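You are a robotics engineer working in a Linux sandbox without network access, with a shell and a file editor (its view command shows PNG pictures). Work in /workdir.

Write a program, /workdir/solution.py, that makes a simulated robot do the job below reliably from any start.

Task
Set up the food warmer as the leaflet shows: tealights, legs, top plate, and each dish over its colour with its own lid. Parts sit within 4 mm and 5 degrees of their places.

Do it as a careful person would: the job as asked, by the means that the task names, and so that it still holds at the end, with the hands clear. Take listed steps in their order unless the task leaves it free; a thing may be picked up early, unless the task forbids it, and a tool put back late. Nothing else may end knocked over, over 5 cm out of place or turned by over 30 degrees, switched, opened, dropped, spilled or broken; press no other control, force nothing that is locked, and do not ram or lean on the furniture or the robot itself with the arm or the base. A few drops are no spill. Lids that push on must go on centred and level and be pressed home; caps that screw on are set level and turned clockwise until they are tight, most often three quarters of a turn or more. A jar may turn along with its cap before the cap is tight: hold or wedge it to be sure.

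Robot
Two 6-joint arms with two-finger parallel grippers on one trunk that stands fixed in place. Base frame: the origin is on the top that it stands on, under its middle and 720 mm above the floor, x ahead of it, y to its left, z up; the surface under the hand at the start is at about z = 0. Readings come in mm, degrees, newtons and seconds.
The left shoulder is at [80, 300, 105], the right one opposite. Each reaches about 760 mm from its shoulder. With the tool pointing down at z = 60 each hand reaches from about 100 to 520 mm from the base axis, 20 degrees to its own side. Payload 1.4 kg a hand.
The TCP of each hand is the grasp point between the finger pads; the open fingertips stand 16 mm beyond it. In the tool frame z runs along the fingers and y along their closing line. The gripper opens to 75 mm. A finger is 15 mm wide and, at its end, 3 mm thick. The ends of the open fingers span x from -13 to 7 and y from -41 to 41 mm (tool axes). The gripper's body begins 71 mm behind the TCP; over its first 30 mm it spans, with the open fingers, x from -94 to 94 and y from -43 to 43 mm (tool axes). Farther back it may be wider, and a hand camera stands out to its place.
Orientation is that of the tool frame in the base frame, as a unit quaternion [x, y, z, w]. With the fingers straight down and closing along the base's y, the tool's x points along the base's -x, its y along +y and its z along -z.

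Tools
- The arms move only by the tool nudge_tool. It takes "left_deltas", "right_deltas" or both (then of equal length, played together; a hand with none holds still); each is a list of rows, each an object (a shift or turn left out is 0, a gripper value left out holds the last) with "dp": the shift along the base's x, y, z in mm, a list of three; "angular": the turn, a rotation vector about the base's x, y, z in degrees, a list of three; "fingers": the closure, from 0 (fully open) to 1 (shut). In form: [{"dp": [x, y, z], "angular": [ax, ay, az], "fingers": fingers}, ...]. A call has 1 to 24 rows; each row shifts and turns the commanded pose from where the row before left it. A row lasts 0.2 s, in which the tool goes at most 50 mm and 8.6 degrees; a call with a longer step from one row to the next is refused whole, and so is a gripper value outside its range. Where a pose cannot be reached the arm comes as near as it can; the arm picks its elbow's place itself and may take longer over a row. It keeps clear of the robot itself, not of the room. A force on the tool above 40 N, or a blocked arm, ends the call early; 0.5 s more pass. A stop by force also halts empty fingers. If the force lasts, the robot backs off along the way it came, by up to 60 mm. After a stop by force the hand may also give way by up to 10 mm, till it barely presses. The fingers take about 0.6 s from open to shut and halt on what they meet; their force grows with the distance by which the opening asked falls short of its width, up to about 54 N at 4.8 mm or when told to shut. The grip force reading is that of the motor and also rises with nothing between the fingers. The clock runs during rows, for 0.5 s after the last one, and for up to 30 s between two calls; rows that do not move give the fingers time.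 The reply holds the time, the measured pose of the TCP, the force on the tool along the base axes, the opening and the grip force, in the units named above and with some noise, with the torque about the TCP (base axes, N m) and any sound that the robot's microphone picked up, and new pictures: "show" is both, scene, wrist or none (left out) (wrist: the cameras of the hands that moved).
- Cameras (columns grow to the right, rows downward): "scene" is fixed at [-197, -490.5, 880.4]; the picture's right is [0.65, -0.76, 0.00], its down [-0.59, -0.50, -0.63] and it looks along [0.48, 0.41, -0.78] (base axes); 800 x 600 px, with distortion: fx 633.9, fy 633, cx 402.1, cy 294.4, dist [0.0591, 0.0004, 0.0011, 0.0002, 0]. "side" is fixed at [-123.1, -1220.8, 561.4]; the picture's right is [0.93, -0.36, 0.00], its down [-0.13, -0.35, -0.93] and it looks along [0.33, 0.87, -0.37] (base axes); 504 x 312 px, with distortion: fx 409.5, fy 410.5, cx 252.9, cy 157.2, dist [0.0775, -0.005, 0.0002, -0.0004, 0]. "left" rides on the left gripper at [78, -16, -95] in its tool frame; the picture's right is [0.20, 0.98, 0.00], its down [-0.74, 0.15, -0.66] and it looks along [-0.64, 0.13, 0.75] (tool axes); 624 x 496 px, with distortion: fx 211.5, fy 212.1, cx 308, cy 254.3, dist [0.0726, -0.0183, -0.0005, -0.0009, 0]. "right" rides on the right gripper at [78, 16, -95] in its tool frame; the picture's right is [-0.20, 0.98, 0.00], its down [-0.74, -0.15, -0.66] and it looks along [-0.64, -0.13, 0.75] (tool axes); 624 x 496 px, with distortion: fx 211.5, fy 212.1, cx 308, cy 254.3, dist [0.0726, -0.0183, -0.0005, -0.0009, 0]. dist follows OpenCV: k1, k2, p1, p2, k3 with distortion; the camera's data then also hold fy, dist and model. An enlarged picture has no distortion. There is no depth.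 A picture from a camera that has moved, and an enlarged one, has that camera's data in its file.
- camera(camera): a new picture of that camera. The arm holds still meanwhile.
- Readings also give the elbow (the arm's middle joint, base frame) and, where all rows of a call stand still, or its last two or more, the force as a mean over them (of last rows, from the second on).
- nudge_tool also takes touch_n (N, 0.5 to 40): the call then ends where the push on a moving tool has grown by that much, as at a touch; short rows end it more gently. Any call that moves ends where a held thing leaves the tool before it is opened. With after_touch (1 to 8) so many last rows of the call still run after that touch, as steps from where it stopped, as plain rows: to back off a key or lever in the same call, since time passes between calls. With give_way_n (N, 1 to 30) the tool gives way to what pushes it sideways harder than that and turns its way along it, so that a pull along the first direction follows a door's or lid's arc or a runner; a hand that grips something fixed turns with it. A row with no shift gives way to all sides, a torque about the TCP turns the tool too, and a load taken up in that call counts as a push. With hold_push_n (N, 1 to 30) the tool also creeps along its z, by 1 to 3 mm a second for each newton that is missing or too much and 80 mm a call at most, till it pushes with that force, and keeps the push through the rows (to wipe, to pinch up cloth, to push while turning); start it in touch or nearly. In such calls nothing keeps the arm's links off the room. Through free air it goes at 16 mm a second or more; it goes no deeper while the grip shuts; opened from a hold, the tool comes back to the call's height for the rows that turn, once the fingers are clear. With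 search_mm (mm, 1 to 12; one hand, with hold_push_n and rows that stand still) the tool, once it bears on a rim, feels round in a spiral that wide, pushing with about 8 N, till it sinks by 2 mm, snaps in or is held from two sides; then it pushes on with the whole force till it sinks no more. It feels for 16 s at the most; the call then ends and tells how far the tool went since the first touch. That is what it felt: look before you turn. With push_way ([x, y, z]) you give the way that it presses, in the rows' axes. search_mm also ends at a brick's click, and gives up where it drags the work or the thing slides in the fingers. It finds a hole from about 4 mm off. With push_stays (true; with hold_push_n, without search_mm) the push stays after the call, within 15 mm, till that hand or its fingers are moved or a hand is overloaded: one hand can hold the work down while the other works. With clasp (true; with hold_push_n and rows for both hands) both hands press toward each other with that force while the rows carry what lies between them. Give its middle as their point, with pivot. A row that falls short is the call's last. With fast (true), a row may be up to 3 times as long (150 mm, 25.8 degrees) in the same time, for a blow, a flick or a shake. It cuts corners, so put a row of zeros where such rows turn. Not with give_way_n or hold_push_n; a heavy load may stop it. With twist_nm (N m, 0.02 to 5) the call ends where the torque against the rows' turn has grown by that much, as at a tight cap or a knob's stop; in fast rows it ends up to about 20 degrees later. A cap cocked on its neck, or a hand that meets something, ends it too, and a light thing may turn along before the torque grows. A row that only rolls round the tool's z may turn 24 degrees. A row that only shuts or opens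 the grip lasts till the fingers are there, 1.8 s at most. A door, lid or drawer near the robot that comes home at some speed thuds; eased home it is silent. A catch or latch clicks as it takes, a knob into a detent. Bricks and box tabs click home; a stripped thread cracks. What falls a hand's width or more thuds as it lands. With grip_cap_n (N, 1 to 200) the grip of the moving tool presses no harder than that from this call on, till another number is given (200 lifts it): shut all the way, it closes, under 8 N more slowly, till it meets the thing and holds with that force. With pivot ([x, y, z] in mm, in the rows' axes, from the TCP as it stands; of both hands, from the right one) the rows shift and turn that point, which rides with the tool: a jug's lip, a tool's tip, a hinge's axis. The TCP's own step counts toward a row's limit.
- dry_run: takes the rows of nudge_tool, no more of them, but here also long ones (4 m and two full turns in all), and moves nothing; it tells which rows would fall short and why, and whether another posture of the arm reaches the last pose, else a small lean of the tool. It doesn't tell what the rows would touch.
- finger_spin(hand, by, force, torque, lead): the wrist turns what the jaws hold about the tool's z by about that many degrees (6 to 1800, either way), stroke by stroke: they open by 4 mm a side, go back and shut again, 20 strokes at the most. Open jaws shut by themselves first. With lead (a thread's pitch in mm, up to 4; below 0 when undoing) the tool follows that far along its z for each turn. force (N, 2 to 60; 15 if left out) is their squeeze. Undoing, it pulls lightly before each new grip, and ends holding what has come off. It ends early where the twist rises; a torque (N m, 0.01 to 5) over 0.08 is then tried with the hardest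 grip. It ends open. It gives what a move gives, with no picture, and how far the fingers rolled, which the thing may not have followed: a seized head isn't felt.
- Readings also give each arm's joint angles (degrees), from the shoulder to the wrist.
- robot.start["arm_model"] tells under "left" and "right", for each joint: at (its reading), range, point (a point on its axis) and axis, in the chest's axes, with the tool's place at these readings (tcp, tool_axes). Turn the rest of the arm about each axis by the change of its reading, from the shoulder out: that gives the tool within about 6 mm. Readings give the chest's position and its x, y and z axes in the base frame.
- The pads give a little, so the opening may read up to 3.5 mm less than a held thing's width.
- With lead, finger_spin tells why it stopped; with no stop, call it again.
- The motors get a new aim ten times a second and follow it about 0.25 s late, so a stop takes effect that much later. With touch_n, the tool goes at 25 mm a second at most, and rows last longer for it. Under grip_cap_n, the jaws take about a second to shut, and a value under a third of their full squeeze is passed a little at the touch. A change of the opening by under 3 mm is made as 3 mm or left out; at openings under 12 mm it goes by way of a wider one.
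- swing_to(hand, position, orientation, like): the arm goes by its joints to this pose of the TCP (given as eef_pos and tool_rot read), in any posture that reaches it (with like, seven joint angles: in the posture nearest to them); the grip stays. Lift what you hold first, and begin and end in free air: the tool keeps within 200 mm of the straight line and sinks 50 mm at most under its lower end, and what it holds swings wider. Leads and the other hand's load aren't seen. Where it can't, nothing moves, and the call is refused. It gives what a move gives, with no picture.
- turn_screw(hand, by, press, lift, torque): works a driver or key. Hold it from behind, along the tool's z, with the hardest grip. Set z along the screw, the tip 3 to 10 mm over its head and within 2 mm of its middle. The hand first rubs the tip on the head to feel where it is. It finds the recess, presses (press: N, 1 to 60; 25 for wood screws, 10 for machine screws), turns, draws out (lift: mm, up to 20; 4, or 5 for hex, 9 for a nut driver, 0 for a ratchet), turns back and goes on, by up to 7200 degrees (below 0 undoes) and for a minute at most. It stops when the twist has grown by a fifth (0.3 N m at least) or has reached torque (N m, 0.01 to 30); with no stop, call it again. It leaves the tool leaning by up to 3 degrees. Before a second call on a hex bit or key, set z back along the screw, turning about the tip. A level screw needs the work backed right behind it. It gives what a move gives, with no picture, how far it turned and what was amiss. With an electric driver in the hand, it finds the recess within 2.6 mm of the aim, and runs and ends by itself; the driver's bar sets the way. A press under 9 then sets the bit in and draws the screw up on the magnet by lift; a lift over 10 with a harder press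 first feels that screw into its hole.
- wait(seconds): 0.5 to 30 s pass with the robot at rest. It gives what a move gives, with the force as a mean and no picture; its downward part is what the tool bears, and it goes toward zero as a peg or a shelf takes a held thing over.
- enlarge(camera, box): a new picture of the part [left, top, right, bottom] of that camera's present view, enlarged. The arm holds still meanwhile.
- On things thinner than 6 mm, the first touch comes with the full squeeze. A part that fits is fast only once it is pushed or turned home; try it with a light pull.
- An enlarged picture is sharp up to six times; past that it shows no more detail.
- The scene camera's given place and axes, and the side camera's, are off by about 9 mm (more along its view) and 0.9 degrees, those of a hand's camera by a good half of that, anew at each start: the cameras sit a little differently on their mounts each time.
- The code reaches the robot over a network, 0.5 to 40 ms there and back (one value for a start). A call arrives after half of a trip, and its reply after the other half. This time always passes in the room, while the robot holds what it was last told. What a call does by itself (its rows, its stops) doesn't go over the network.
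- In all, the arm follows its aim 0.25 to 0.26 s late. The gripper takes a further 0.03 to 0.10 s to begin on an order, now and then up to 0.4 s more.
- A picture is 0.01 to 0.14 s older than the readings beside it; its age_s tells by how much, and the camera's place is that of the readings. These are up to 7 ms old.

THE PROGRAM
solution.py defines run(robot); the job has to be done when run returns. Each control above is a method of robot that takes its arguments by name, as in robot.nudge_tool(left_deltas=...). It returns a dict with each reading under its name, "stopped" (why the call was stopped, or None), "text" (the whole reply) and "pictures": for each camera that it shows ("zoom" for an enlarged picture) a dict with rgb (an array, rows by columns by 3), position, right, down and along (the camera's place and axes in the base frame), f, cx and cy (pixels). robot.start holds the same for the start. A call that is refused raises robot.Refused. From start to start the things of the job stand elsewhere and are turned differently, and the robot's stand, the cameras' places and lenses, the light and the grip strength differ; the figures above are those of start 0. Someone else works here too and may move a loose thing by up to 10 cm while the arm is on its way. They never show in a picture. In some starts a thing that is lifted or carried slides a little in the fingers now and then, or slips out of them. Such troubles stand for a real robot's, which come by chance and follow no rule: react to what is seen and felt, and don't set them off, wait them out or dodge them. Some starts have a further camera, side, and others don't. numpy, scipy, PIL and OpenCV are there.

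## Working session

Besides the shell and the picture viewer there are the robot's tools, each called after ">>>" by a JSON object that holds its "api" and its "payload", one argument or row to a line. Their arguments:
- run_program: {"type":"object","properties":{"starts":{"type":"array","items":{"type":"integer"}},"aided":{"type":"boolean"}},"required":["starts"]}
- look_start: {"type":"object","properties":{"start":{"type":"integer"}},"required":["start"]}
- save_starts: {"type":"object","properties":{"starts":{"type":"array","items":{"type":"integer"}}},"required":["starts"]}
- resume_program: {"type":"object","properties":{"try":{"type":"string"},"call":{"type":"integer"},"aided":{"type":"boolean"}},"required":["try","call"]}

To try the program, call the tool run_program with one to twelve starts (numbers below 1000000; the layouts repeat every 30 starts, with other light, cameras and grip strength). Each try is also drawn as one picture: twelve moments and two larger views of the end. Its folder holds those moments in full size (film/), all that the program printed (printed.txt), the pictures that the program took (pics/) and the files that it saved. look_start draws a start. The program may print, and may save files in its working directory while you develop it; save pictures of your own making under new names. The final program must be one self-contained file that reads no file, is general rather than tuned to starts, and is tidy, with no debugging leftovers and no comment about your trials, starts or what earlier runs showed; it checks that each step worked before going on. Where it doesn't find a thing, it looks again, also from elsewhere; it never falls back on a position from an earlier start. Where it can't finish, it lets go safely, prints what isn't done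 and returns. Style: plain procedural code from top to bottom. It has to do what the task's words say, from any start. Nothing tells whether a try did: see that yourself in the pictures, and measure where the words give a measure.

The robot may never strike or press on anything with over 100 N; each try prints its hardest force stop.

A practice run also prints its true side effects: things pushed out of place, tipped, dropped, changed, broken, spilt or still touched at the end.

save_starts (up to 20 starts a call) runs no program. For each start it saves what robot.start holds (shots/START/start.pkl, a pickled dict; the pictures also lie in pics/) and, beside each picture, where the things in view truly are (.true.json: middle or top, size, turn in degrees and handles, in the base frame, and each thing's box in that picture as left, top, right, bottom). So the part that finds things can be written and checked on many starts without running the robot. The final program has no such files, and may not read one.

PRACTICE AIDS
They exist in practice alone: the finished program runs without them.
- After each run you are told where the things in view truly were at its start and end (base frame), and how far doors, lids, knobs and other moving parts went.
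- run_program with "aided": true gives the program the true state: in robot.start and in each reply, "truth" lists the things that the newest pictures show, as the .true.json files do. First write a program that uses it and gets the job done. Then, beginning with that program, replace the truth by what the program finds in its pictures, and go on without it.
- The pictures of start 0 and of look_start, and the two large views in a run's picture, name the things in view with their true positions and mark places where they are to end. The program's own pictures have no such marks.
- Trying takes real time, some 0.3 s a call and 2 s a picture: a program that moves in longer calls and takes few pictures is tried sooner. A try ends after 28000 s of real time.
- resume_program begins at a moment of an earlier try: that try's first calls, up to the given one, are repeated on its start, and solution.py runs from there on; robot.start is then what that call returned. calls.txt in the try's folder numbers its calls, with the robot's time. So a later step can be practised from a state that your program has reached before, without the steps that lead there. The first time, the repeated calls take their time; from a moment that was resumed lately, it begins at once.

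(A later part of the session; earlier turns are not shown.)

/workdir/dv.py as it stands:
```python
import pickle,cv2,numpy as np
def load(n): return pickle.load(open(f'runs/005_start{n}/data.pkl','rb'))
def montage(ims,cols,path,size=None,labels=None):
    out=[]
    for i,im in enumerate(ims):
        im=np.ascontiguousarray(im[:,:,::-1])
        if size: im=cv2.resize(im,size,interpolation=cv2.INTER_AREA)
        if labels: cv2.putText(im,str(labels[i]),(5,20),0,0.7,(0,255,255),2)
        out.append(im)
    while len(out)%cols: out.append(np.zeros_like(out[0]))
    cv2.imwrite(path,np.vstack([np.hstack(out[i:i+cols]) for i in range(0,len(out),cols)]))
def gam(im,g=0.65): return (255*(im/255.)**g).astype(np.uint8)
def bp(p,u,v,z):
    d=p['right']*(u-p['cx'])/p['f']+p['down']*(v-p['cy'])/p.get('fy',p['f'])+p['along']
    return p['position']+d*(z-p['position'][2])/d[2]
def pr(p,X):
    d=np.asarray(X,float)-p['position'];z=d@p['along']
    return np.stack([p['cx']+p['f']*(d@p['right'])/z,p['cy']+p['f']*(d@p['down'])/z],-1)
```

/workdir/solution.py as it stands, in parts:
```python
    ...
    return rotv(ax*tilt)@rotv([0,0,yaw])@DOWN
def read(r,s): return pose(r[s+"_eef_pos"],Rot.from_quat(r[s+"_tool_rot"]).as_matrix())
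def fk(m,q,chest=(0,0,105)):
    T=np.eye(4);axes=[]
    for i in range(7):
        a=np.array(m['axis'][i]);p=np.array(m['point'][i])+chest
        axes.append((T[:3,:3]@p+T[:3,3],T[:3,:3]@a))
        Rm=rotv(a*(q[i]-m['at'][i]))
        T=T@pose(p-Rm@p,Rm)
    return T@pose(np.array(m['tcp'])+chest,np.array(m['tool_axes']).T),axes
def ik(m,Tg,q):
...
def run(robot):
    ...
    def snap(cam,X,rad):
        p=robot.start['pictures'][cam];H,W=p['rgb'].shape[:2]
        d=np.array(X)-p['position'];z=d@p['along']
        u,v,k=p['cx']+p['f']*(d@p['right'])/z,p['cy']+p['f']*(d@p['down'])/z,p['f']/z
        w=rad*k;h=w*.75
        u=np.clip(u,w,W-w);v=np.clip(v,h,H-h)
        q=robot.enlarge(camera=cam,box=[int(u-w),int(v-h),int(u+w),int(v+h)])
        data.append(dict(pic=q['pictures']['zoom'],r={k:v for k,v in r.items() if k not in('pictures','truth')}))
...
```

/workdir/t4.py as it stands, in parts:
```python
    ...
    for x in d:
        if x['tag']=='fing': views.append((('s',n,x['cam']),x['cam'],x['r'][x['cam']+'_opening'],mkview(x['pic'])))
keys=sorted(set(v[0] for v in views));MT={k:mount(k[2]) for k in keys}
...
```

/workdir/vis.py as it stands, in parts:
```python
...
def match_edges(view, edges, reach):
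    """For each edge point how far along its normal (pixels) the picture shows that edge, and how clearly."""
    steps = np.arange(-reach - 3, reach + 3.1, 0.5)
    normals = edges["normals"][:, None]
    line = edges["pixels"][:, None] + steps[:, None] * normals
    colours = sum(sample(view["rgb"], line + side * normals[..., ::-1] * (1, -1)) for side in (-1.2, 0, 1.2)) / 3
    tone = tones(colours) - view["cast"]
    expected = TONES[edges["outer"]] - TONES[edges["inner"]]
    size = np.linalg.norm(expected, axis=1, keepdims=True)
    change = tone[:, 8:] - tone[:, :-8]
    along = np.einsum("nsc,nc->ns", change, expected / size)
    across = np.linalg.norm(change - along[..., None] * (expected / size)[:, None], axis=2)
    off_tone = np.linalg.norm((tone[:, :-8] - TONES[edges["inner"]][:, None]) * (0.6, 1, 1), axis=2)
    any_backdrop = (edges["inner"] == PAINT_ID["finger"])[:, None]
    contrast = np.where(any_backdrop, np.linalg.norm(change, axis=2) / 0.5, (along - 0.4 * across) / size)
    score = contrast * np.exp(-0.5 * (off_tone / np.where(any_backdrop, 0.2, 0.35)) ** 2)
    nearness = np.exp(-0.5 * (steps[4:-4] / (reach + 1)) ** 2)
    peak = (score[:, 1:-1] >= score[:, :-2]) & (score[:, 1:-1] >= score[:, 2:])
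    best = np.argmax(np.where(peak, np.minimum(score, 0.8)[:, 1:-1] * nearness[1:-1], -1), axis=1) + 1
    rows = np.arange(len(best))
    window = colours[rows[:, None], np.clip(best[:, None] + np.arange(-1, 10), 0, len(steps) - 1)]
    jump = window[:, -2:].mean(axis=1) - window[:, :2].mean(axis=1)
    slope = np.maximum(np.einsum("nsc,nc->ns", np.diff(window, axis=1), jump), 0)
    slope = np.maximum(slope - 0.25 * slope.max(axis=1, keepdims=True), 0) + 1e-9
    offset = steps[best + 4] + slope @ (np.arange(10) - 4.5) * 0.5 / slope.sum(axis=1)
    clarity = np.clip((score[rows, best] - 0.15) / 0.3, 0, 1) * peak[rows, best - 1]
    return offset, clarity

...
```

View /workdir/tmp/a.png

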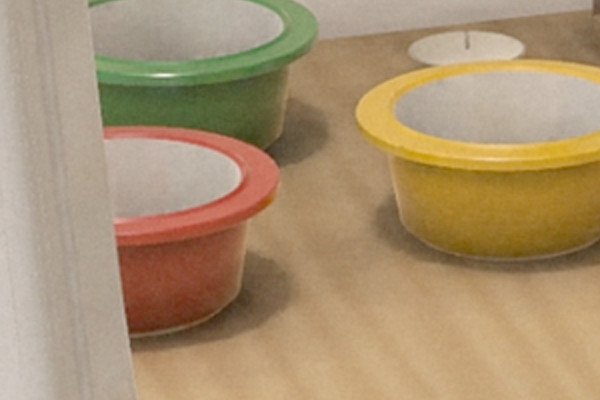

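```bash
cd /workdir
mkdir -p src && cat > src/1_models.py <<'EOF'
"""Sets up the food warmer: tealights, legs, top plate, dishes, lids.

The outlines of the known parts are fitted to the hand cameras' pictures. That tells where the parts are and
where the hands truly are, and the difference from the motors' readings is learnt on the way. Lengths are in mm,
angles in degrees, and a pose is a 4 x 4 matrix in the base frame.
"""
import cv2
import numpy as np
from numpy.linalg import inv, norm
from scipy.linalg import block_diag
from scipy.spatial import Delaunay
from scipy.spatial.transform import Rotation

SIDES = ("left", "right")
COLOURS = ("red", "yellow", "green")


# ---------------------------------------------------------------------------------------------------- poses

def pose(position=(0, 0, 0), rotation=np.eye(3)):
    T = np.zeros(np.broadcast_shapes(np.shape(position)[:-1], np.shape(rotation)[:-2]) + (4, 4))
    T[..., :3, :3], T[..., :3, 3], T[..., 3, 3] = rotation, position, 1
    return T


def turn(degrees):
    degrees = np.asarray(degrees, float)
    return Rotation.from_rotvec(degrees.reshape(-1, 3), degrees=True).as_matrix().reshape(degrees.shape + (3,))


def upright(x, y, z, yaw=0.0):
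    return pose((x, y, z), turn((0, 0, yaw)))


def yaw_of(T):
    return np.degrees(np.arctan2(T[1, 0], T[0, 0]))


def tilt_of(T):
    return np.degrees(np.arccos(np.clip(T[2, 2], -1, 1)))


def apply(T, points):
    return np.asarray(points, float) @ T[:3, :3].T + T[:3, 3]


def shifted(T, step):
    """T moved by step[:3] and turned about its own origin by step[3:], both in base axes."""
    step = np.asarray(step, float)
    return pose(T[..., :3, 3] + step[..., :3], turn(step[..., 3:]) @ T[..., :3, :3])


def raised(T, height):
    return pose((0, 0, height)) @ T


def gap(goal, T):
    """The step that takes T to goal."""
    rotation = Rotation.from_matrix(goal[:3, :3] @ T[:3, :3].T)
    return np.r_[goal[:3, 3] - T[:3, 3], rotation.as_rotvec(degrees=True)]


# ---------------------------------------------------------------------------------------------------- meshes

# For each paint its usual colour, and how far its brightness and its two colour balances stray from that.
PAINTS = {
    "table": ((160, 146, 136), (0.25, 0.08, 0.10)), "wood": ((155, 119, 77), (0.22, 0.07, 0.11)),
    "black": ((47, 41, 37), (0.28, 0.12, 0.16)), "steel": ((127, 111, 92), (0.20, 0.07, 0.09)),
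    "walnut": ((78, 46, 25), (0.22, 0.14, 0.22)), "brass": ((125, 84, 22), (0.25, 0.14, 0.35)),
    "wax": ((190, 170, 143), (0.17, 0.07, 0.11)), "glaze": ((132, 119, 102), (0.30, 0.10, 0.16)),
    "red": ((145, 47, 36), (0.28, 0.42, 0.20)), "yellow": ((180, 130, 30), (0.25, 0.12, 0.45)),
    "green": ((56, 95, 45), (0.28, 0.28, 0.25)), "finger": ((52, 47, 44), (0.28, 0.12, 0.16)),
    "foil": ((110, 88, 62), (1, 1, 1)), "unknown": ((128, 128, 128), (1, 1, 1)),
}
PAINT_ID = {name: i for i, name in enumerate(PAINTS)}
UNSURE = [PAINT_ID["foil"], PAINT_ID["unknown"]]


def circle(radius, z, centre=(0, 0), n=36):
    angles = np.arange(n) * 2 * np.pi / n
    radius *= 1 + (np.pi / n) ** 2 / 3
    return np.c_[centre[0] + radius * np.cos(angles), centre[1] + radius * np.sin(angles), np.full(n, z)]


def rectangle(x0, x1, y0, y1, z):
    return np.array([(x0, y0, z), (x1, y0, z), (x1, y1, z), (x0, y1, z)], float)


def loft(rings, paints):
    """A skin over anticlockwise rings of points, listed from the bottom up, as points, faces and their paints."""
    n = len(rings[0])
    faces, face_paints = [], []
    for level in range(len(rings) - 1):
        for i in range(n):
            a, b = level * n + i, level * n + (i + 1) % n
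            faces += [(a, b, b + n), (a, b + n, a + n)]
            face_paints += [PAINT_ID[paints if isinstance(paints, str) else paints[level]]] * 2
    return np.vstack(rings), np.array(faces), np.array(face_paints)


def lathe(profile, paints, centre=(0, 0), n=36):
    return loft([circle(radius, z, centre, n) for radius, z in profile], paints)


def solid(rings, paint):
    bottom, top = (np.tile(rings[i].mean(axis=0), (len(rings[i]), 1)) for i in (0, -1))
    return loft([bottom] + rings + [top], paint)


def box(x0, x1, y0, y1, z0, z1, paint):
    return solid([rectangle(x0, x1, y0, y1, z) for z in (z0, z1)], paint)


def sheet(border, holes, paint):
    """A flat piece with round holes."""
    points = np.vstack([border] + holes)
    faces = Delaunay(points[:, :2]).simplices
    ring_of = np.concatenate([np.full(len(ring), i) for i, ring in enumerate([border] + holes)])[faces]
    faces = faces[(ring_of.min(axis=1) == 0) | (ring_of.min(axis=1) != ring_of.max(axis=1))]
    return points, faces, np.full(len(faces), PAINT_ID[paint])


def mesh(*pieces):
    """Joins pieces into one shape that knows its edges and the faces beside each."""
    offsets = np.cumsum([0] + [len(piece[0]) for piece in pieces])
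    points, merged = np.unique(np.vstack([piece[0] for piece in pieces]).round(4) + 0.0, axis=0, return_inverse=True)
    faces = merged.ravel()[np.vstack([piece[1] + offset for piece, offset in zip(pieces, offsets)])]
    normals = np.cross(points[faces[:, 1]] - points[faces[:, 0]], points[faces[:, 2]] - points[faces[:, 0]])
    real = norm(normals, axis=1) > 1e-6
    beside = {}
    for i, face in enumerate(faces[real]):
        for k in range(3):
            beside.setdefault(tuple(sorted((face[k], face[k - 1]))), []).append(i)
    middle = (points.min(axis=0) + points.max(axis=0)) / 2
    return {"points": points, "faces": faces[real], "normals": normals[real],
            "paints": np.concatenate([piece[2] for piece in pieces])[real],
            "edges": np.array(list(beside)), "beside": np.array([(pair[0], pair[-1]) for pair in beside.values()]),
            "middle": middle, "radius": norm(points - middle, axis=1).max()}


# ---------------------------------------------------------------------------------------------------- the kit
# A part's own frame has its origin under its middle. Board, base and plate are long along y, a leg along x.

BOARD_TOP = 8.0
BOARD_HALF = (165, 460)
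BASE_TOP = 14.0
BAYS = (98, 0, -98)
SLOTS = (158, -158)
MARK_X = -50
LEG_HEIGHT = 75.0
PLATE_THICKNESS = 4.0
PLATE_RAILS = 12.0
HANDLES = (172, -172)
HANDLE_HEIGHT = 35.0
DISH_UNDER_RIM = 34.0
DISH_HEIGHT = 38.0
LID_SKIRT = 8.0
LEAFLET_LEAN = 24.0


def shape_of(kind, colour=None):
    """The mesh of a part. For the base, colour lists the marks of its bays."""
    if kind == "board":
        return mesh(box(-164.7, 164.7, -459.6, 459.6, -BOARD_TOP, 0, "wood"))
    if kind == "base":
        marks = [sheet(rectangle(MARK_X - 5, MARK_X + 5, y - 25, y + 25, BASE_TOP + 0.3), [], paint)
                 for y, paint in zip(BAYS, colour or ())]
        slots = [box(-50, 50, y - 11.5, y + 11.5, BASE_TOP, 26, "black") for y in SLOTS]
        return mesh(box(-59.5, 59.5, -179.6, 179.6, 0, BASE_TOP, "black"), *marks, *slots)
    if kind == "plate":
        top = PLATE_THICKNESS + 0.2
        holes = [circle(39, top, (0, y)) for y in BAYS]
        holes += [circle(4.4, top, (x, y), 8) for x in (-36, 36) for y in SLOTS]
        handles = [box(x0, x1, y - 4.5, y + 4.5, z0, z1, "unknown") for y in HANDLES
                   for x0, x1, z0, z1 in ((-33, 33, 30, 40), (-33, -24, 4, 29), (24, 33, 4, 29))]
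        return mesh(sheet(rectangle(-56, 56, -180, 180, top), holes, "steel"), *handles)
    if kind == "dish":
        profile = [(0, 0), (32.5, 0), (37.5, 34), (45.9, 34), (45.9, 38), (34.8, 38.3), (30, 3), (0, 3)]
        return mesh(lathe(profile, ["foil", "foil", colour, colour, colour, "glaze", "glaze"]))
    if kind == "lid":
        profile = [(0, 0), (32, 0), (33, 8), (41.8, 8), (41.8, 10.4), (24, 16), (5, 19), (5, 30), (10.5, 32.5),
                   (10.5, 39.5), (7, 42), (0, 42)]
        return mesh(lathe(profile, [colour] * 6 + ["foil"] + ["black"] * 4, n=32))
    if kind == "tealight":
        return mesh(lathe([(0, 0), (19, 0), (18.5, 16.5), (0, 16.5)], ["foil", "foil", "wax"], n=24))
    pins = [lathe([(3.3, LEG_HEIGHT), (3.3, 87.5), (1.5, 89.6), (0, 89.6)], "brass", (x, 0), 8) for x in (-36, 36)]
    return mesh(box(-45, 45, -7, 7, 0, LEG_HEIGHT + 0.2, "walnut"), *pins)


# The room that a part takes, as upright blocks: x, y, half length, half width, rounding, bottom, top.
# The first block of the board, the base and the plate is a floor that the fingertips may come down to.
BLOCKS = {
    "board": [(0, 0, 2000, 2000, 0, -60, 0)],
    "base": [(0, 0, 60, 180, 0, 0, BASE_TOP)] + [(0, y, 50, 12, 0, 0, 26) for y in SLOTS],
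    "plate": [(0, 0, 56, 180, 0, 0, PLATE_THICKNESS)] + [(0, y, 33, 5, 0, 0, 40) for y in HANDLES],
    "dish": [(0, 0, 0, 0, 46, 0, DISH_HEIGHT)],
    "lid": [(0, 0, 0, 0, 42, 0, 17), (0, 0, 0, 0, 11, 0, 42)],
    "tealight": [(0, 0, 0, 0, 19, 0, 20)],
    "leg": [(0, 0, 45, 7, 0, 0, LEG_HEIGHT)] + [(x, 0, 0, 0, 4, 0, 90) for x in (-36, 36)],
}
FLOORS = ("board", "base", "plate")
ROUND = ("dish", "lid", "tealight")

# Where a part's own paint should (weight > 0) and shouldn't show: weight, height, a rectangle (x, y, half length,
# half width) and the band of distances from that rectangle's border.
TEMPLATES = {
    "board": [(1, 0, (0, 0, *BOARD_HALF), (-30, 0)), (-1, 0, (0, 0, *BOARD_HALF), (5, 30))],
    "base": [(1, 14, (0, 0, 60, 180), (-60, -3)), (-1, 14, (0, 0, 60, 180), (6, 22))],
    "plate": [(1, 4, (0, 0, 56, 180), (-15, -2)), (-0.55, 4, (0, 0, 56, 180), (3, 15))]
             + [(-0.15, 4, (0, y, 0, 0), (0, 35)) for y in BAYS],
    "dish": [(1, 38, (0, 0, 0, 0), (36, 45)), (-0.7, 38, (0, 0, 0, 0), (0, 31)), (-0.3, 38, (0, 0, 0, 0), (50, 58))],
    "lid": [(1, 12, (0, 0, 0, 0), (20, 40)), (-1, 12, (0, 0, 0, 0), (46, 54))],
    "tealight": [(1, 16, (0, 0, 0, 0), (0, 16)), (-1, 16, (0, 0, 0, 0), (22, 28))],
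    "leg": [(1 / 3, z, (0, 0, 42, 4), (-5, 1)) for z in (20, 45, 72)] + [(-0.4, 95, (0, 0, 25, 4), (-5, 1))]
           + [(-0.3, 72, (x, 0, 0, 0), (0, 5)) for x in (-55, 55)],
}
OWN_PAINT = {"board": "wood", "base": "black", "plate": "steel", "tealight": "wax", "leg": "walnut"}

# A finger's cross sections in the tool frame: z, from x, to x, and from y, to y beyond its pad.
FINGER = [(-58, -45, 5.5, 3.6, 27.3), (-45, -42, 5.7, 2.8, 21.8), (-25, -40, 6, 1.6, 12.9),
          (-6, -24, 5, 0.1, 6.8), (10, -11.8, 6, 0, 3.7), (16, -5.2, 5.7, 0, 2.5)]
FINGERTIP = 16.0
FULL_OPENING = 75.0


def gripper_shape(opening):
    fingers = [solid([rectangle(x0, x1, *sorted((way * (opening / 2 + y0), way * (opening / 2 + y1))), z)
                      for z, x0, x1, y0, y1 in FINGER], "finger") for way in (1, -1)]
    return mesh(*fingers, box(-100, 12, -68, 68, -150, -54, "unknown"))


def distance_to_rectangle(x, y, half_x, half_y):
    x, y = np.abs(x) - half_x, np.abs(y) - half_y
    return np.hypot(np.maximum(x, 0), np.maximum(y, 0)) + np.minimum(np.maximum(x, y), 0)


EOF
cat > src/2_vision.py <<'EOF'
# ---------------------------------------------------------------------------------------------------- pictures

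def tones(rgb):
    """Brightness and two colour balances, on a scale on which exposure and colour cast only add a constant."""
    logs = np.log(np.asarray(rgb, np.float32) + 12)
    return logs @ np.array([[0.2, 1.2, 0.0], [0.2, -1.2, 1.2], [0.2, 0.0, -1.2]], np.float32)


TONES = tones([colour for colour, _ in PAINTS.values()])
SPREADS = np.array([spread for _, spread in PAINTS.values()])


def camera_of(picture):
    axes = np.array([picture["right"], picture["down"], picture["along"]]).T
    return pose(picture["position"], Rotation.from_matrix(axes).as_matrix())


def lens_of(picture):
    K = np.array([[picture["f"], 0, picture["cx"]], [0, picture.get("fy", picture["f"]), picture["cy"]], [0, 0, 1]])
    return K, np.array(picture.get("dist", np.zeros(5)), float)


def project(lens, points):
    """Pixels of points in the camera's frame; those far outside the view become -1000."""
    K, (k1, k2, p1, p2, _) = lens
    z = np.maximum(points[..., 2], 1e-3)
    x, y = points[..., 0] / z, points[..., 1] / z
    rr = x * x + y * y
    radial = 1 + k1 * rr + k2 * rr * rr
    u = K[0, 0] * (x * radial + 2 * p1 * x * y + p2 * (rr + 2 * x * x)) + K[0, 2]
    v = K[1, 1] * (y * radial + p1 * (rr + 2 * y * y) + 2 * p2 * x * y) + K[1, 2]
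    return np.where((rr < 3.2)[..., None], np.stack([u, v], axis=-1), -1000.0)


def rays_of(lens, pixels):
    flat = cv2.undistortPoints(np.asarray(pixels, float).reshape(-1, 1, 2), *lens).reshape(-1, 2)
    return np.c_[flat, np.ones(len(flat))]


def sample(image, pixels):
    pixels = pixels.astype(np.float32)
    return cv2.remap(image, pixels[..., 0], pixels[..., 1], cv2.INTER_LINEAR)


def likeness(view, paint):
    """How much each pixel looks like that paint, from 0 to 1."""
    off = (view["tones"] - view["cast"] - TONES[PAINT_ID[paint]]) / SPREADS[PAINT_ID[paint]]
    return (1 / (1 + (np.sum(off * off, axis=-1) / 3) ** 3)).astype(np.float32)


def colour_cast(views):
    """What a camera adds to all tones, judged by the board's wood, the commonest colour of its sort."""
    off = np.vstack([view["tones"][:240:4, ::4].reshape(-1, 3) for view in views]) - TONES[PAINT_ID["wood"]]
    middle = np.zeros(3)
    for width in (2.0, 1.5, 1.0, 1.0, 1.0):
        middle = np.median(off[norm((off - middle) / (0.3, 0.1, 0.14), axis=1) < width], axis=0)
    return middle


def trace(scene, rays):
    """For each ray the depth, the index in the scene and the paint of the first face that it meets."""
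    depth = np.full(len(rays), 1e5)
    owner = np.full(len(rays), -1)
    paint = np.full(len(rays), PAINT_ID["table"])
    unit = rays / norm(rays, axis=1, keepdims=True)
    for index, (shape, T) in enumerate(scene):
        near = np.flatnonzero(norm(np.cross(unit, apply(T, shape["middle"])), axis=1) < shape["radius"])
        corners = apply(T, shape["points"])[shape["faces"]]
        front = np.flatnonzero(np.linalg.det(corners) < -1e-3)
        if len(near) and len(front):
            weights = rays[near].astype(np.float32) @ inv(corners[front]).astype(np.float32).transpose(2, 1, 0)
            closeness = np.where(weights.min(axis=0) >= -1e-9, weights.sum(axis=0), 0)
            reach = 1 / np.maximum(closeness.max(axis=1), 1e-6)
            first = reach < depth[near]
            depth[near[first]], owner[near[first]] = reach[first], index
            paint[near[first]] = shape["paints"][front[closeness.argmax(axis=1)[first]]]
    return depth, owner, paint


def outline(shape, T, focal, spacing=6):
    """Points along the silhouette and the paint borders of a shape at T, their directions and their weights."""
    facing = np.sum(shape["normals"] * (inv(T)[:3, 3] - shape["points"][shape["faces"][:, 0]]), axis=1) > 0
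    sure = facing & ~np.isin(shape["paints"], UNSURE)
    a, b = shape["beside"].T
    border = (a == b) | (facing[a] != facing[b]) | (shape["paints"][a] != shape["paints"][b])
    ends = shape["points"][shape["edges"][border & (sure[a] | sure[b])]]
    start, along = ends[:, 0], ends[:, 1] - ends[:, 0]
    length = norm(along, axis=1)
    shares = length * focal / np.maximum(norm(apply(T, start + along / 2), axis=1), 60) / spacing
    counts = np.minimum(np.ceil(shares), 120).astype(int)
    edge = np.repeat(np.arange(len(ends)), counts)
    fraction = (np.arange(len(edge)) - np.repeat(np.cumsum(counts) - counts, counts) + 0.5) / counts[edge]
    return (start[edge] + along[edge] * fraction[:, None], along[edge] / length[edge, None],
            np.minimum(shares / counts, 1)[edge])


def expected_edges(view, scene, count):
    """The edges of the scene's first so many shapes that should show, with the paints on their two sides."""
    height, width = view["rgb"].shape[:2]
    table = []
    for index, (shape, T) in enumerate(scene[:count]):
        local, direction, weight = outline(shape, T, view["lens"][0][0, 0])
        table.append(np.c_[np.full(len(local), index), weight, apply(T, local), apply(T, local + 0.2 * direction)])
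    table = np.vstack(table)
    pixels = project(view["lens"], table[:, 2:5])
    tangents = project(view["lens"], table[:, 5:8]) - pixels
    inside = np.all((pixels > 6) & (pixels < (width - 7, height - 7)), axis=1) & (norm(tangents, axis=1) > 1e-6)
    if not inside.any():
        return None
    table, pixels, tangents = table[inside], pixels[inside], tangents[inside]
    index, depth = table[:, 0].astype(int), table[:, 4]
    normals = tangents[:, ::-1] * (1, -1) / norm(tangents, axis=1, keepdims=True)
    probes = pixels + np.array([-3.0, -0.6, 0.6, 3.0])[:, None, None] * normals
    reach, owner, paint = (a.reshape(4, -1) for a in trace(scene, rays_of(view["lens"], probes)))
    own = (owner[1:3] == index) & (np.abs(reach[1:3] - depth) < 4 + 0.03 * depth)
    clean = own.any(axis=0) & (reach[1:3].min(axis=0) > 0.97 * depth - 4)
    clean &= (paint[0] == paint[1]) & (paint[2] == paint[3]) & ~(paint == PAINT_ID["unknown"]).any(axis=0)
    clean &= norm(TONES[paint[1]] - TONES[paint[2]], axis=1) > 0.15
    flip = ~own[0] | np.isin(paint[1], UNSURE)
    edges = {"index": index, "weight": table[:, 1], "points": table[:, 2:5], "pixels": pixels,
             "normals": np.where(flip[:, None], -normals, normals),
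             "inner": np.where(flip, paint[2], paint[1]), "outer": np.where(flip, paint[1], paint[2])}
    return {key: value[clean] for key, value in edges.items()} if clean.any() else None


def match_edges(view, edges, reach):
    """How far along its normal (pixels, up to its reach) the picture shows each expected edge, and how clearly."""
    widest = np.ceil(reach.max()) + 3
    steps = np.arange(-widest, widest + 0.1, 0.5)
    normals = edges["normals"][:, None]
    line = edges["pixels"][:, None] + steps[:, None] * normals
    colours = sum(sample(view["rgb"], line + side * normals[..., ::-1] * (1, -1)) for side in (-1.2, 0, 1.2)) / 3
    tone = tones(colours) - view["cast"]
    change = tone[:, 8:] - tone[:, :-8]
    expected = TONES[edges["outer"]] - TONES[edges["inner"]]
    size = norm(expected, axis=1, keepdims=True)
    along = np.einsum("nsc,nc->ns", change, expected / size)
    across = norm(change - along[..., None] * (expected / size)[:, None], axis=2)
    any_backdrop = (edges["inner"] == PAINT_ID["finger"])[:, None]
    contrast = np.where(any_backdrop, norm(change, axis=2) / 0.5, (along - 0.4 * across) / size)
    off_tone = norm((tone[:, :-8] - TONES[edges["inner"]][:, None]) / SPREADS[edges["inner"]][:, None], axis=2)
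    score = contrast / (1 + (off_tone / 3) ** 4)
    peak = (score[:, 1:-1] >= score[:, :-2]) & (score[:, 1:-1] >= score[:, 2:])
    peak &= np.abs(steps[5:-5]) <= reach[:, None] + 0.5
    nearness = np.exp(-0.5 * (steps[5:-5] / (reach[:, None] + 1)) ** 2)
    best = np.argmax(np.where(peak, np.minimum(score[:, 1:-1], 0.8) * nearness, -1), axis=1)
    rows = np.arange(len(best))
    window = colours[rows[:, None], best[:, None] + np.arange(11)]
    jump = window[:, -2:].mean(axis=1) - window[:, :2].mean(axis=1)
    slope = np.einsum("nsc,nc->ns", np.diff(window, axis=1), jump)
    slope = np.maximum(slope - 0.25 * slope.max(axis=1, keepdims=True), 0) + 1e-9
    offset = steps[best + 5] + slope @ (np.arange(10) - 4.5) * 0.5 / slope.sum(axis=1)
    return offset, np.clip((score[rows, best + 1] - 0.15) / 0.3, 0, 1) * peak[rows, best]


def edge_rates(view, edges, camera, pivots):
    """Pixels that each edge moves along its normal for each mm and degree of a step about its pivot."""
    moves = [project(view["lens"], edges["points"] + 0.01 * axis) - edges["pixels"] for axis in np.eye(3)]
    rates = np.sum(np.array(moves) * edges["normals"], axis=2).T / 0.01 @ camera[:3, :3].T
    return np.c_[rates, np.radians(np.cross(apply(camera, edges["points"]) - pivots, rates))]


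def fit(views, doubt, things, reaches):
    """Fits the hands' poses in the views and the things' poses to the pictures.

    doubt is the covariance of the views' poses, and a thing's slack tells how far it may be off. Returns the
    poses of the views and then the things, their covariance, and for each thing how much of its outline should
    show and which share of that does.
    """
    first = [view["tool"] for view in views] + [thing["T"] for thing in things]
    poses = list(first)
    prior = block_diag(doubt, *[np.diag(np.square(thing["slack"])) for thing in things])
    prior_weight = information = inv(prior)
    shown, support = np.zeros(len(things)), np.zeros(len(things))
    for widest in reaches:
        found = []
        for v, view in enumerate(views):
            camera = poses[v] @ view["mount"]
            scene = [(thing["shape"], inv(camera) @ T) for thing, T in zip(things, poses[len(views):])]
            edges = expected_edges(view, scene + view["in_front"], len(things))
            if edges is not None:
                rates = np.zeros((len(edges["index"]), len(poses), 6))
                column = len(views) + edges["index"]
                rates[:, v] = -edge_rates(view, edges, camera, poses[v][:3, 3])
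                rates[np.arange(len(column)), column] = edge_rates(view, edges, camera, np.array(poses)[column, :3, 3])
                rates = rates.reshape(len(column), -1)
                reach = np.minimum(widest, 2 + 2.5 * np.sqrt(np.sum(rates @ prior * rates, axis=1)))
                found.append((rates, *match_edges(view, edges, reach), reach, edges["weight"], edges["index"]))
        if not found:
            break
        rates, offset, clarity, reach, weight, index = (np.concatenate(column) for column in zip(*found))
        pull = prior_weight @ np.concatenate([gap(a, b) for a, b in zip(first, poses)])
        step = np.zeros(len(prior))
        for shrink in 0.9 * 0.75 ** np.arange(6):
            scale = np.maximum(reach * shrink, 0.9)
            trust = weight * clarity / (1 + ((offset - rates @ step) / scale) ** 2) ** 2 / np.minimum(scale, 2) ** 2
            information = prior_weight + rates.T @ (rates * trust[:, None])
            step = np.linalg.solve(information, pull + rates.T @ (trust * offset))
        poses = [shifted(T, part) for T, part in zip(poses, step.reshape(-1, 6))]
        matched = (clarity > 0.3) & (np.abs(offset - rates @ step) < 1.3)
        shown = np.bincount(index, weight, len(things))
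        support = np.bincount(index, weight * matched, len(things)) / np.maximum(shown, 1e-6)
    return poses, inv(information), shown, support


# ---------------------------------------------------------------------------------------------------- finding things

CELL = 3.0
GROUND = np.stack(np.meshgrid(np.arange(0, 720, CELL), np.arange(-690, 690, CELL), indexing="ij"), axis=-1)

# How far a pose may be off: x, y, z in mm, then the turns about x, y, z in degrees.
FIXED = (0.01,) * 6
SETTLED = (0.3, 0.3, 0.05, 0.02, 0.02, 0.1)
ROUGH = (8, 8, 0.05, 0.02, 0.02, 5)
LOOSE = (3, 3, 2.5, 3, 3, 3)
TUMBLED = (8, 8, 8, 10, 10, 10)


def slack_for(kind, slack):
    """A round thing's turn doesn't show, and a long thing is seldom far off in angle."""
    scale = (1, 1, 1, 1, 1, 0.001) if kind in ROUND else (1, 1, 1, 0.4, 1, 0.4) if kind in FLOORS else 1
    return np.maximum(np.multiply(slack, scale), 0.01)


def new_thing(kind, colour=None):
    return {"kind": kind, "colour": colour, "name": f"{colour} {kind}" if colour else kind,
            "shape": shape_of(kind, colour), "T": None, "slack": None}


def ground_map(views, likenesses, z):
    """The likeness that the views give to each cell of the level plane at z, and whether any of them sees it."""
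    total, weights = np.zeros(GROUND.shape[:2], np.float32), np.zeros(GROUND.shape[:2], np.float32)
    for view, like in zip(views, likenesses):
        points = apply(inv(view["tool"] @ view["mount"]), np.dstack([GROUND, np.full(GROUND.shape[:2], z)]))
        pixels = project(view["lens"], points)
        weight = sample(view["free"], pixels) * 1e5 / np.sum(points * points, axis=-1)
        total += weight * sample(like, pixels)
        weights += weight
    return total / np.maximum(weights, 1e-3), weights > 0.05


def guesses(views, thing, floor):
    """Poses at which the pictures' colours speak for such a thing standing on a floor that high, best first."""
    kind, template = thing["kind"], TEMPLATES[thing["kind"]]
    likenesses = [likeness(view, OWN_PAINT.get(kind, thing["colour"])) for view in views]
    maps = {z: ground_map(views, likenesses, floor + z) for z in {entry[1] for entry in template}}
    yaws = [0] if kind in ROUND else range(-30, 31, 2) if kind == "board" else range(-90, 90, 5)
    half = int(thing["shape"]["radius"] / CELL) + 12
    x, y = np.mgrid[-half:half + 1, -half:half + 1] * CELL
    scores = np.zeros((len(yaws),) + GROUND.shape[:2], np.float32)
    for score, yaw in zip(scores, np.radians(yaws)):
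        u, v = x * np.cos(yaw) + y * np.sin(yaw), y * np.cos(yaw) - x * np.sin(yaw)
        for weight, z, (mid_x, mid_y, half_x, half_y), (near, far) in template:
            distance = distance_to_rectangle(u - mid_x, v - mid_y, half_x, half_y)
            band = ((distance >= near) & (distance <= far)).astype(np.float32)
            like, seen = maps[z]
            like = np.where(seen, like, np.float32(0.15))
            score += weight / band.sum() * cv2.filter2D(like, -1, band, borderType=cv2.BORDER_CONSTANT)
    best = scores.max(axis=0)
    peaks = np.argwhere((best == cv2.dilate(best, np.ones((9, 9)))) & (best > 0.2))
    peaks = sorted(map(tuple, peaks), key=lambda peak: -best[peak])
    return [upright(*GROUND[peak], floor, yaws[scores[(slice(None),) + peak].argmax()]) for peak in peaks]


def find(views, thing, known, floor, slack=ROUGH):
    """Looks for the thing in the views, among the known things. Sets its pose and tells whether it was there."""
    tries = []
    for T in guesses(views, thing, floor):
        taken = any(other["kind"] == thing["kind"] and other["kind"] != "dish" and
                    norm(other["T"][:2, 3] - T[:2, 3]) < 28 for other in known)
        on_board = all(distance_to_rectangle(*apply(inv(other["T"]), T[:3, 3])[:2], *BOARD_HALF) < 100
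                       for other in known if other["kind"] == "board")
        if on_board and not taken and len(tries) < 3:
            trial = dict(thing, T=T, slack=slack_for(thing["kind"], slack))
            steady = [dict(view, in_front=view["in_front"] + [
                (other["shape"], inv(view["tool"] @ view["mount"]) @ other["T"]) for other in known]) for view in views]
            poses, _, shown, support = fit(steady, np.eye(6 * len(views)) * 0.02, [trial], (12, 8, 5, 3, 2))
            tries.append((support[0] if shown[0] > 5 else 0, poses[-1]))
            if tries[-1][0] > 0.7:
                break
    support, T = max(tries, key=lambda entry: entry[0], default=(0, None))
    if support > 0.45:
        thing["T"], thing["slack"] = T, slack_for(thing["kind"], slack)
    return support > 0.45


def read_marks(views, base):
    """Turns the base's frame so that its marks lie at -x, and notes their colours bay by bay."""
    maps = {colour: ground_map(views, [likeness(view, colour) for view in views], base["T"][2, 3] + BASE_TOP)[0]
            for colour in COLOURS}
    for T in (base["T"], base["T"] @ upright(0, 0, 0, 180)):
        marks = []
        for y in BAYS:
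            points = apply(T, [(MARK_X + dx, y + dy, 0) for dx in (-2, 0, 2) for dy in range(-18, 19, 4)])
            cells = (points[None, :, :2] - GROUND[0, 0])[..., ::-1] / CELL
            marks += [colour for colour in COLOURS if sample(maps[colour], cells).mean() > 0.3]
        if sorted(marks) == sorted(COLOURS):
            base.update(T=T, colour=marks, shape=shape_of("base", marks))
            return True
    return False


EOF
cat > src/3_arms.py <<'EOF'
# ---------------------------------------------------------------------------------------------------- arms

def read_tool(reply, side):
    return pose(reply[side + "_eef_pos"], Rotation.from_quat(reply[side + "_tool_rot"]).as_matrix())


def new_arm(start, side):
    """An arm's measures from the robot's own model, and what will be learnt about its errors."""
    model = start["arm_model"][side]
    points = np.array(model["point"])[[0, 1, 3, 4, 5, 6]] + start["chest position"]
    axes = np.array(model["axis"])[[0, 1, 3, 4, 5, 6]]
    tool = pose(np.add(model["tcp"], start["chest position"]), np.array(model["tool_axes"]).T)
    wrist = points[5] + axes[5] * np.dot(points[4] - points[5], axes[5])
    forearm = points[3] - points[2]
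    read = read_tool(start, side)
    mount = inv(read) @ camera_of(start["pictures"][side])
    return {"side": side, "foot": points[0, :2], "shoulder": (norm(points[1, :2] - points[0, :2]), points[1, 2]),
            "upper": norm(points[2] - points[1]), "fore": norm(forearm), "drop": norm(points[3] - wrist),
            "wrist": apply(inv(tool), wrist), "pitch_limit": model["range"][4][1], "roll_limit": model["range"][6][1],
            "pitch_zero": model["at"][4] - np.degrees(np.arcsin(forearm[2] / norm(forearm)) + np.arcsin(tool[2, 0])),
            "read_mount": mount, "mount": mount, "cast": np.zeros(3),
            "errors": np.zeros(15), "error_doubt": np.diag(np.square((2.5,) * 6 + (8,) * 3 + DRIFT)),
            "read": read, "last_look": read, "command": read, "trim": np.zeros(6),
            "opening": start[side + "_opening"], "held": None, "in_hand": None}


# What joint offsets and a steady shift leave unexplained of a hand's error, in mm and degrees.
DRIFT = (0.9, 0.9, 1.1, 0.3, 0.3, 0.25)


def posture(arm, T):
    """For tool poses: how the tool moves with each of the arm's errors, and how many degrees are to spare."""
    tcp, z = T[..., :3, 3], T[..., :3, 2]
    wrist = tcp + T[..., :3, :3] @ arm["wrist"]
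    out = wrist - (*arm["foot"], 0)
    out[..., 2] = 0
    out /= norm(out, axis=-1, keepdims=True)
    up = np.broadcast_to((0, 0, 1.0), out.shape)
    across = np.cross(up, out)
    nod = np.cross(z, across)
    nod /= norm(nod, axis=-1, keepdims=True)
    shoulder = (*arm["foot"], arm["shoulder"][1]) + arm["shoulder"][0] * out
    knuckle = wrist + arm["drop"] * np.cross(nod, across)
    span = norm(knuckle - shoulder, axis=-1)
    rise = np.arctan2((knuckle - shoulder)[..., 2], np.sum((knuckle - shoulder) * out, axis=-1))
    a, b = arm["upper"], arm["fore"]
    upper_rise = rise + np.arccos(np.clip((a * a + span * span - b * b) / (2 * a * span), -1, 1))
    fore_rise = rise - np.arccos(np.clip((b * b + span * span - a * a) / (2 * b * span), -1, 1))
    elbow = shoulder + a * (np.cos(upper_rise)[..., None] * out + np.sin(upper_rise)[..., None] * up)
    pitch = arm["pitch_zero"] + np.degrees(fore_rise - np.arcsin(nod[..., 2]))
    roll = np.degrees(np.arccos(np.clip(-np.sum(T[..., :3, 0] * nod, axis=-1), -1, 1)))
    bend = np.degrees(upper_rise - fore_rise)
    spare = np.minimum.reduce([arm["pitch_limit"] - pitch, arm["roll_limit"] - roll, (bend - 14) / 2, (145 - bend) / 2])
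    joints = [(up, shoulder - arm["shoulder"][0] * out), (across, shoulder), (across, elbow), (across, knuckle),
              (nod, wrist), (z, wrist)]
    rates = np.stack([np.concatenate([np.radians(np.cross(axis, tcp - point)), axis], axis=-1)
                      for axis, point in joints], axis=-1)
    steady = np.broadcast_to(np.c_[np.eye(6)[:, :3], np.eye(6)], rates.shape[:-1] + (9,))
    return np.concatenate([rates, steady], axis=-1), spare


def true_pose(arm, read):
    return shifted(read, posture(arm, read)[0] @ arm["errors"])


def reading_for(arm, T):
    """What the motors read when the tool truly is at T."""
    read = T
    for _ in range(3):
        read = shifted(T, -posture(arm, read)[0] @ arm["errors"])
    return read


def tool_of(arm):
    return true_pose(arm, arm["read"])


def spare_at(arm, T):
    return posture(arm, reading_for(arm, T))[1]


def view_of(arm, picture):
    """A hand camera's picture, with the pose of the hand as far as it is known and the gripper in front."""
    read = camera_of(picture) @ inv(arm["read_mount"])
    rgb = picture["rgb"].astype(np.float32)
    gripper = gripper_shape(arm["opening"])
    free = np.ones(rgb.shape[:2], np.float32)
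    for face in project(lens_of(picture), apply(inv(arm["mount"]), gripper["points"]))[gripper["faces"]]:
        if face.min() > -500:
            cv2.fillConvexPoly(free, face.round().astype(np.int32), 0)
    free[int(0.78 * len(free)):] = 0
    return {"arm": arm, "rgb": rgb, "tones": tones(cv2.blur(rgb, (2, 2), anchor=(0, 0))), "lens": lens_of(picture),
            "cast": arm["cast"], "read": read, "tool": true_pose(arm, read), "mount": arm["mount"],
            "in_front": [(gripper, inv(arm["mount"]))], "free": cv2.erode(free, np.ones((7, 7)))}


def calibrate_mount(arm, pictures):
    """Finds how the camera truly sits on the hand, from where it shows the open fingers."""
    views = [dict(view_of(arm, picture), tool=np.eye(4), in_front=[]) for picture in pictures]
    fingers = {"shape": gripper_shape(arm["opening"]), "T": np.eye(4), "slack": (4, 4, 4, 0.3, 0.3, 0.3)}
    poses, _, _, support = fit(views, np.eye(6 * len(views)) * 1e-6, [fingers], (26, 18, 10, 5, 3, 2))
    arm["mount"] = inv(poses[-1]) @ arm["mount"]
    return support[0] > 0.5


def locate(arms, views, things, reaches):
    """Fits the views and the things, and learns from it how the arms' readings err. Returns what fit tells."""
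    rates = np.zeros((len(views), 6, len(arms), 15))
    for i, view in enumerate(views):
        view["tool"] = true_pose(view["arm"], view["read"])
        rates[i, :, SIDES.index(view["arm"]["side"])] = posture(view["arm"], view["read"])[0]
    rates = rates.reshape(6 * len(views), -1)
    error_doubt = block_diag(*[arms[side]["error_doubt"] for side in SIDES])
    own = np.tile(DRIFT, len(views)) * (0.7 if len(views) > 2 else 0.15)
    doubt = rates @ error_doubt @ rates.T + np.diag(own ** 2)
    poses, after, shown, support = fit(views, doubt, things, reaches)
    gain = error_doubt @ rates.T @ inv(doubt)
    lesson = gain @ np.concatenate([gap(T, view["read"]) - gap(view["tool"], view["read"])
                                    for T, view in zip(poses, views)])
    error_doubt -= gain @ (doubt - after[:len(doubt), :len(doubt)]) @ gain.T
    for i, side in enumerate(SIDES):
        arms[side]["errors"] = arms[side]["errors"] + lesson[15 * i:15 * i + 15]
        arms[side]["error_doubt"] = error_doubt[15 * i:15 * i + 15, 15 * i:15 * i + 15]
    for view, T in zip(views, poses):
        view["tool"] = T
    return poses[len(views):], shown, support


EOF
cat > build.sh <<'EOF'
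#!/bin/bash
cd /workdir; cat src/[0-9]_*.py > solution.py; cp solution.py core.py
if [ "$1" = dev ]; then cat src/dev.py >> solution.py; fi
EOF
chmod +x build.sh; ./build.sh
cat > t7.py <<'EOF'
from dv import *
from core import *
import time,sys
np.set_printoptions(precision=1,suppress=True,linewidth=200)
for n in (2,3,9):
    start=pickle.load(open(f'shots/{n}/start.pkl','rb'));d=load(n)['data']
    arms={s:new_arm(start,s) for s in SIDES}
    pics={'left':[d[i]['pic'] for i in(0,11,15,31)],'right':[d[i]['pic'] for i in(32,56,16,48)]}
    t=time.time();views=[]
    for s,arm in arms.items():
        arm['cast']=colour_cast([view_of(arm,p) for p in pics[s]])
        ok=calibrate_mount(arm,pics[s][:3]);print(s,ok,arm['cast'].round(2)*10,gap(arm['mount'],arm['read_mount']),arm['pitch_zero'],posture(arm,arm['read'])[1],start[s+'_joint angles'][4])
        views+=[view_of(arm,p) for p in pics[s]]
    board=new_thing('board');board['T']=guesses(views,board,BOARD_TOP)[0];board['slack']=slack_for('board',ROUGH)
    print(board['T'][:3,3],yaw_of(board['T']),time.time()-t)
    saved={s:(a['errors'],a['error_doubt']) for s,a in arms.items()}
    P,shown,sup=locate(arms,views,[board],(24,18,12,8,5,3));board['T']=P[0]
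    print(board['T'][:3,3],yaw_of(board['T']),shown,sup,time.time()-t)
    known=[board]
    for kind,c in [('base',None),('plate',None)]+[('dish',c) for c in COLOURS]+[('lid',c) for c in COLOURS]+[('leg',None)]*2+[('tealight',None)]*3:
        th=new_thing(kind,c);ok=find(views,th,known,BOARD_TOP+(PLATE_RAILS if kind=='plate' else 0))
        if ok: known.append(th)
        if kind=='base' and ok: print(read_marks(views,th),th['colour'])
        print(th['name'],ok,(th['T'][:2,3],round(yaw_of(th['T']),1)) if ok else '',round(time.time()-t,1))
    for s,a in arms.items(): a['errors'],a['error_doubt']=saved[s]
    P,shown,sup=locate(arms,views,known,(24,16,10,6,3,2))
    print([(th['name'],T[:2,3].round(1).tolist(),round(float(yaw_of(T)),1),int(a),round(float(b),2)) for th,T,a,b in zip(known,P,shown,sup)],time.time()-t)
    print([a['errors'] for a in arms.values()])
EOF
python3 t7.py 2>&1 | cut -c1-900
```

```text
left True [-0.2  0.1  0.1] [-1.1  1.4  4.7  0.  -0.   0.1] 76.22158554462936 8.146265131206889 79.9
right True [-1.   0.2 -0. ] [-2.  -0.6  7.9 -0.4  0.   0.1] 76.23439232872416 6.1059647633579175 81.8
[333. -66.   8.] 0.0 0.9988048076629639
[330.6 -62.5   8. ] -0.06096722178509112 [644.7] [0.8] 1.109358310699463
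True ['red', 'yellow', 'green']
base True (array([ 240.1, -192. ]), np.float64(0.1)) 2.1
plate True (array([ 404.5, -192.2]), np.float64(0.2)) 3.3
red dish True (array([220.4, 183.6]), np.float64(0.0)) 3.5
yellow dish True (array([344.3, 202. ]), np.float64(0.0)) 3.7
green dish True (array([270.5, 313.2]), np.float64(0.0)) 3.9
red lid True (array([ 330. , -452.2]), np.float64(0.0)) 4.1
yellow lid True (array([ 443.4, -451.9]), np.float64(-0.0)) 4.4
green lid True (array([ 215.9, -452.4]), np.float64(-0.0)) 4.6
leg True (array([439.7, 335.5]), np.float64(-89.7)) 6.0
leg True (array([438.2, 213.6]), np.float64(-96.0)) 7.5
tealight True (array([369.3, 323. ]), np.float64(0.0)) 7.7
tealight True (array([469.3,  37.8]), np.float64(0.0)) 8.1
tealight True (array([468.7, 108.5]), np.float64(-0.0)) 8.3
[('board', [329.2, -61.9], -0.0, 520, 0.8), ('base', [239.2, -192.1], -0.1, 521, 0.93), ('plate', [404.1, -192.1], -0.0, 719, 0.78), ('red dish', [219.2, 183.7], 0.0, 244, 0.94), ('yellow dish', [344.5, 203.2], -0.0, 198, 0.97), ('green dish', [269.5, 313.6], 0.0, 189, 0.95), ('red lid', [328.9, -451.9], 0.0, 117, 0.79), ('yellow lid', [442.4, -451.7], -0.0, 50, 0.82), ('green lid', [215.0, -452.0], -0.0, 105, 0.94), ('leg', [439.9, 336.5], -89.9, 91, 0.82), ('leg', [439.4, 213.2], -90.3, 129, 0.79), ('tealight', [369.4, 323.5], 0.0, 29, 1.0), ('tealight', [471.4, 37.7], 0.0, 22, 1.0), ('tealight', [471.0, 109.8], -0.0, 26, 1.0)] 9.212047338485718
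[array([-0.1, -0.2, -0.6,  1.2, -0.3,  2.3,  0.2, -2. , -2.2,  0. , -0. , -0. , -0.1, -0.3,  0. ]), array([-0.9, -0.1,  0.1,  1.1,  2.7, -1.5,  1.5, -3.6,  1.9,  0. , -0. ,  0. , -0.2, -0.3, -0. ])]
left True [-0.7 -0.3  0.1] [ 1.8 -4.1  0.6 -0.4 -0.1  0.2] 76.2463378265081 8.760706545680748 79.2
right True [-0.3  0.2  0.1] [-0.4 -2.1 -4.7 -0.5  0.2  0.3] 76.24680775576988 6.1168110623492 81.8
[333. -60.   8.] 0.0 0.908348560333252
[326.4 -59.1   8. ] 0.20713667164622043 [617.6] [0.8] 1.0292389392852783
True ['red', 'yellow', 'green']
base True (array([ 237.1, -187.7]), np.float64(0.2)) 2.0
plate True (array([ 401.6, -187.5]), np.float64(0.3)) 3.2
red dish True (array([215.7, 183.5]), np.float64(-0.0)) 3.4
yellow dish True (array([341.3, 203.4]), np.float64(0.0)) 3.6
green dish True (array([265.7, 314.6]), np.float64(0.0)) 3.8
red lid True (array([ 328.5, -448. ]), np.float64(-0.0)) 4.0
yellow lid True (array([ 441.8, -448. ]), np.float64(-0.0)) 4.3
green lid True (array([ 214.1, -448.1]), np.float64(-0.0)) 4.5
leg True (array([437. , 338.3]), np.float64(-89.4)) 5.8
leg True (array([436.3, 213.6]), np.float64(-89.7)) 7.1
tealight True (array([365.8, 324.9]), np.float64(0.0)) 7.3
tealight True (array([467.9, 110.6]), np.float64(-0.0)) 7.5
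tealight True (array([465.2,  41.2]), np.float64(-0.0)) 7.8
[('board', [326.2, -59.5], 0.2, 499, 0.86), ('base', [236.8, -190.2], 0.2, 511, 0.93), ('plate', [401.4, -189.5], 0.3, 701, 0.8), ('red dish', [215.2, 185.3], -0.0, 238, 0.97), ('yellow dish', [340.3, 205.6], 0.0, 197, 0.97), ('green dish', [264.9, 315.6], 0.0, 201, 0.95), ('red lid', [327.4, -449.5], 0.0, 111, 0.78), ('yellow lid', [440.9, -449.2], -0.0, 57, 0.86), ('green lid', [213.6, -450.1], -0.0, 110, 0.89), ('leg', [435.7, 339.7], -89.5, 70, 0.78), ('leg', [435.4, 216.0], -89.9, 113, 0.79), ('tealight', [364.5, 325.8], 0.0, 33, 1.0), ('tealight', [467.3, 113.0], -0.0, 21, 1.0), ('tealight', [467.9, 40.8], -0.0, 17, 1.0)] 8.634808540344238
[array([ 0.2,  0.2, -0. ,  2.9, -0.6,  1.2,  5.5,  0.5,  0.2,  0.1,  0. ,  0. , -0. , -0.4,  0.1]), array([ 0.7,  0.1, -0.4,  1.9, -1. ,  4.6,  1.3, -2.9, -0.9,  0. , -0. , -0. , -0.1, -0.8, -0.1])]
left True [-0.7  0.1  0.1] [ 2.5  3.9  0.3 -0.2 -0.1  0.1] 76.23979390208324 4.848555441630808 83.2
right True [-0.1  0.2 -0.1] [ 2.1  5.2 -6.3 -0.1  0.1  0.1] 76.21383486377525 5.286463500968281 82.8
[318. -69.   8.] -2.0 0.8843355178833008
[334.8 -62.8   8. ] 0.041666718758374854 [629.1] [0.8] 0.9930689334869385
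True ['red', 'yellow', 'green']
base True (array([ 244.5, -192.2]), np.float64(0.2)) 1.9
plate True (array([ 409.2, -191.8]), np.float64(0.3)) 3.0
red dish True (array([224.4, 181.2]), np.float64(0.0)) 3.2
yellow dish True (array([349.8, 200.8]), np.float64(0.0)) 3.4
green dish True (array([274.8, 311.7]), np.float64(-0.0)) 3.7
red lid True (array([ 335.3, -452.2]), np.float64(-0.0)) 3.9
yellow lid True (array([ 449.2, -452.3]), np.float64(-0.0)) 4.1
green lid True (array([ 221.3, -452.1]), np.float64(-0.0)) 4.3
leg True (array([445.8, 335.1]), np.float64(89.6)) 5.7
leg True (array([444.9, 210.9]), np.float64(-89.4)) 7.0
tealight True (array([374.6, 321.8]), np.float64(0.0)) 7.2
tealight True (array([476.1, 107.8]), np.float64(-0.0)) 7.4
tealight True (array([476. ,  36.1]), np.float64(-0.0)) 7.7
[('board', [335.9, -62.7], 0.1, 504, 0.86), ('base', [246.3, -193.2], 0.1, 458, 0.94), ('plate', [411.0, -192.7], 0.2, 724, 0.8), ('red dish', [225.4, 182.7], 0.0, 242, 0.93), ('yellow dish', [350.5, 202.6], -0.0, 202, 0.97), ('green dish', [275.3, 312.6], -0.0, 191, 0.94), ('red lid', [336.5, -452.8], -0.0, 102, 0.82), ('yellow lid', [450.4, -452.9], 0.0, 51, 0.84), ('green lid', [222.6, -453.1], -0.0, 102, 0.92), ('leg', [445.4, 336.0], 89.8, 101, 0.77), ('leg', [445.5, 212.8], -89.9, 131, 0.81), ('tealight', [375.0, 322.6], 0.0, 33, 1.0), ('tealight', [477.3, 109.5], -0.0, 27, 1.0), ('tealight', [477.8, 37.4], 0.0, 21, 1.0)] 8.475290775299072
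[array([-0.6, -0.2, -0.8, -0.2,  1.8, -1.7,  0.2, -2.2, -2.1,  0. , -0. , -0. ,  0. , -0.4,  0.1]), array([  0.1,   0.1,  -1.2,  -3.4,   0.6,  -0.8, -14.2,  -4.7,   1.7,  -0.2,  -0.1,   0. ,  -0.1,  -0.3,   0. ])]
```

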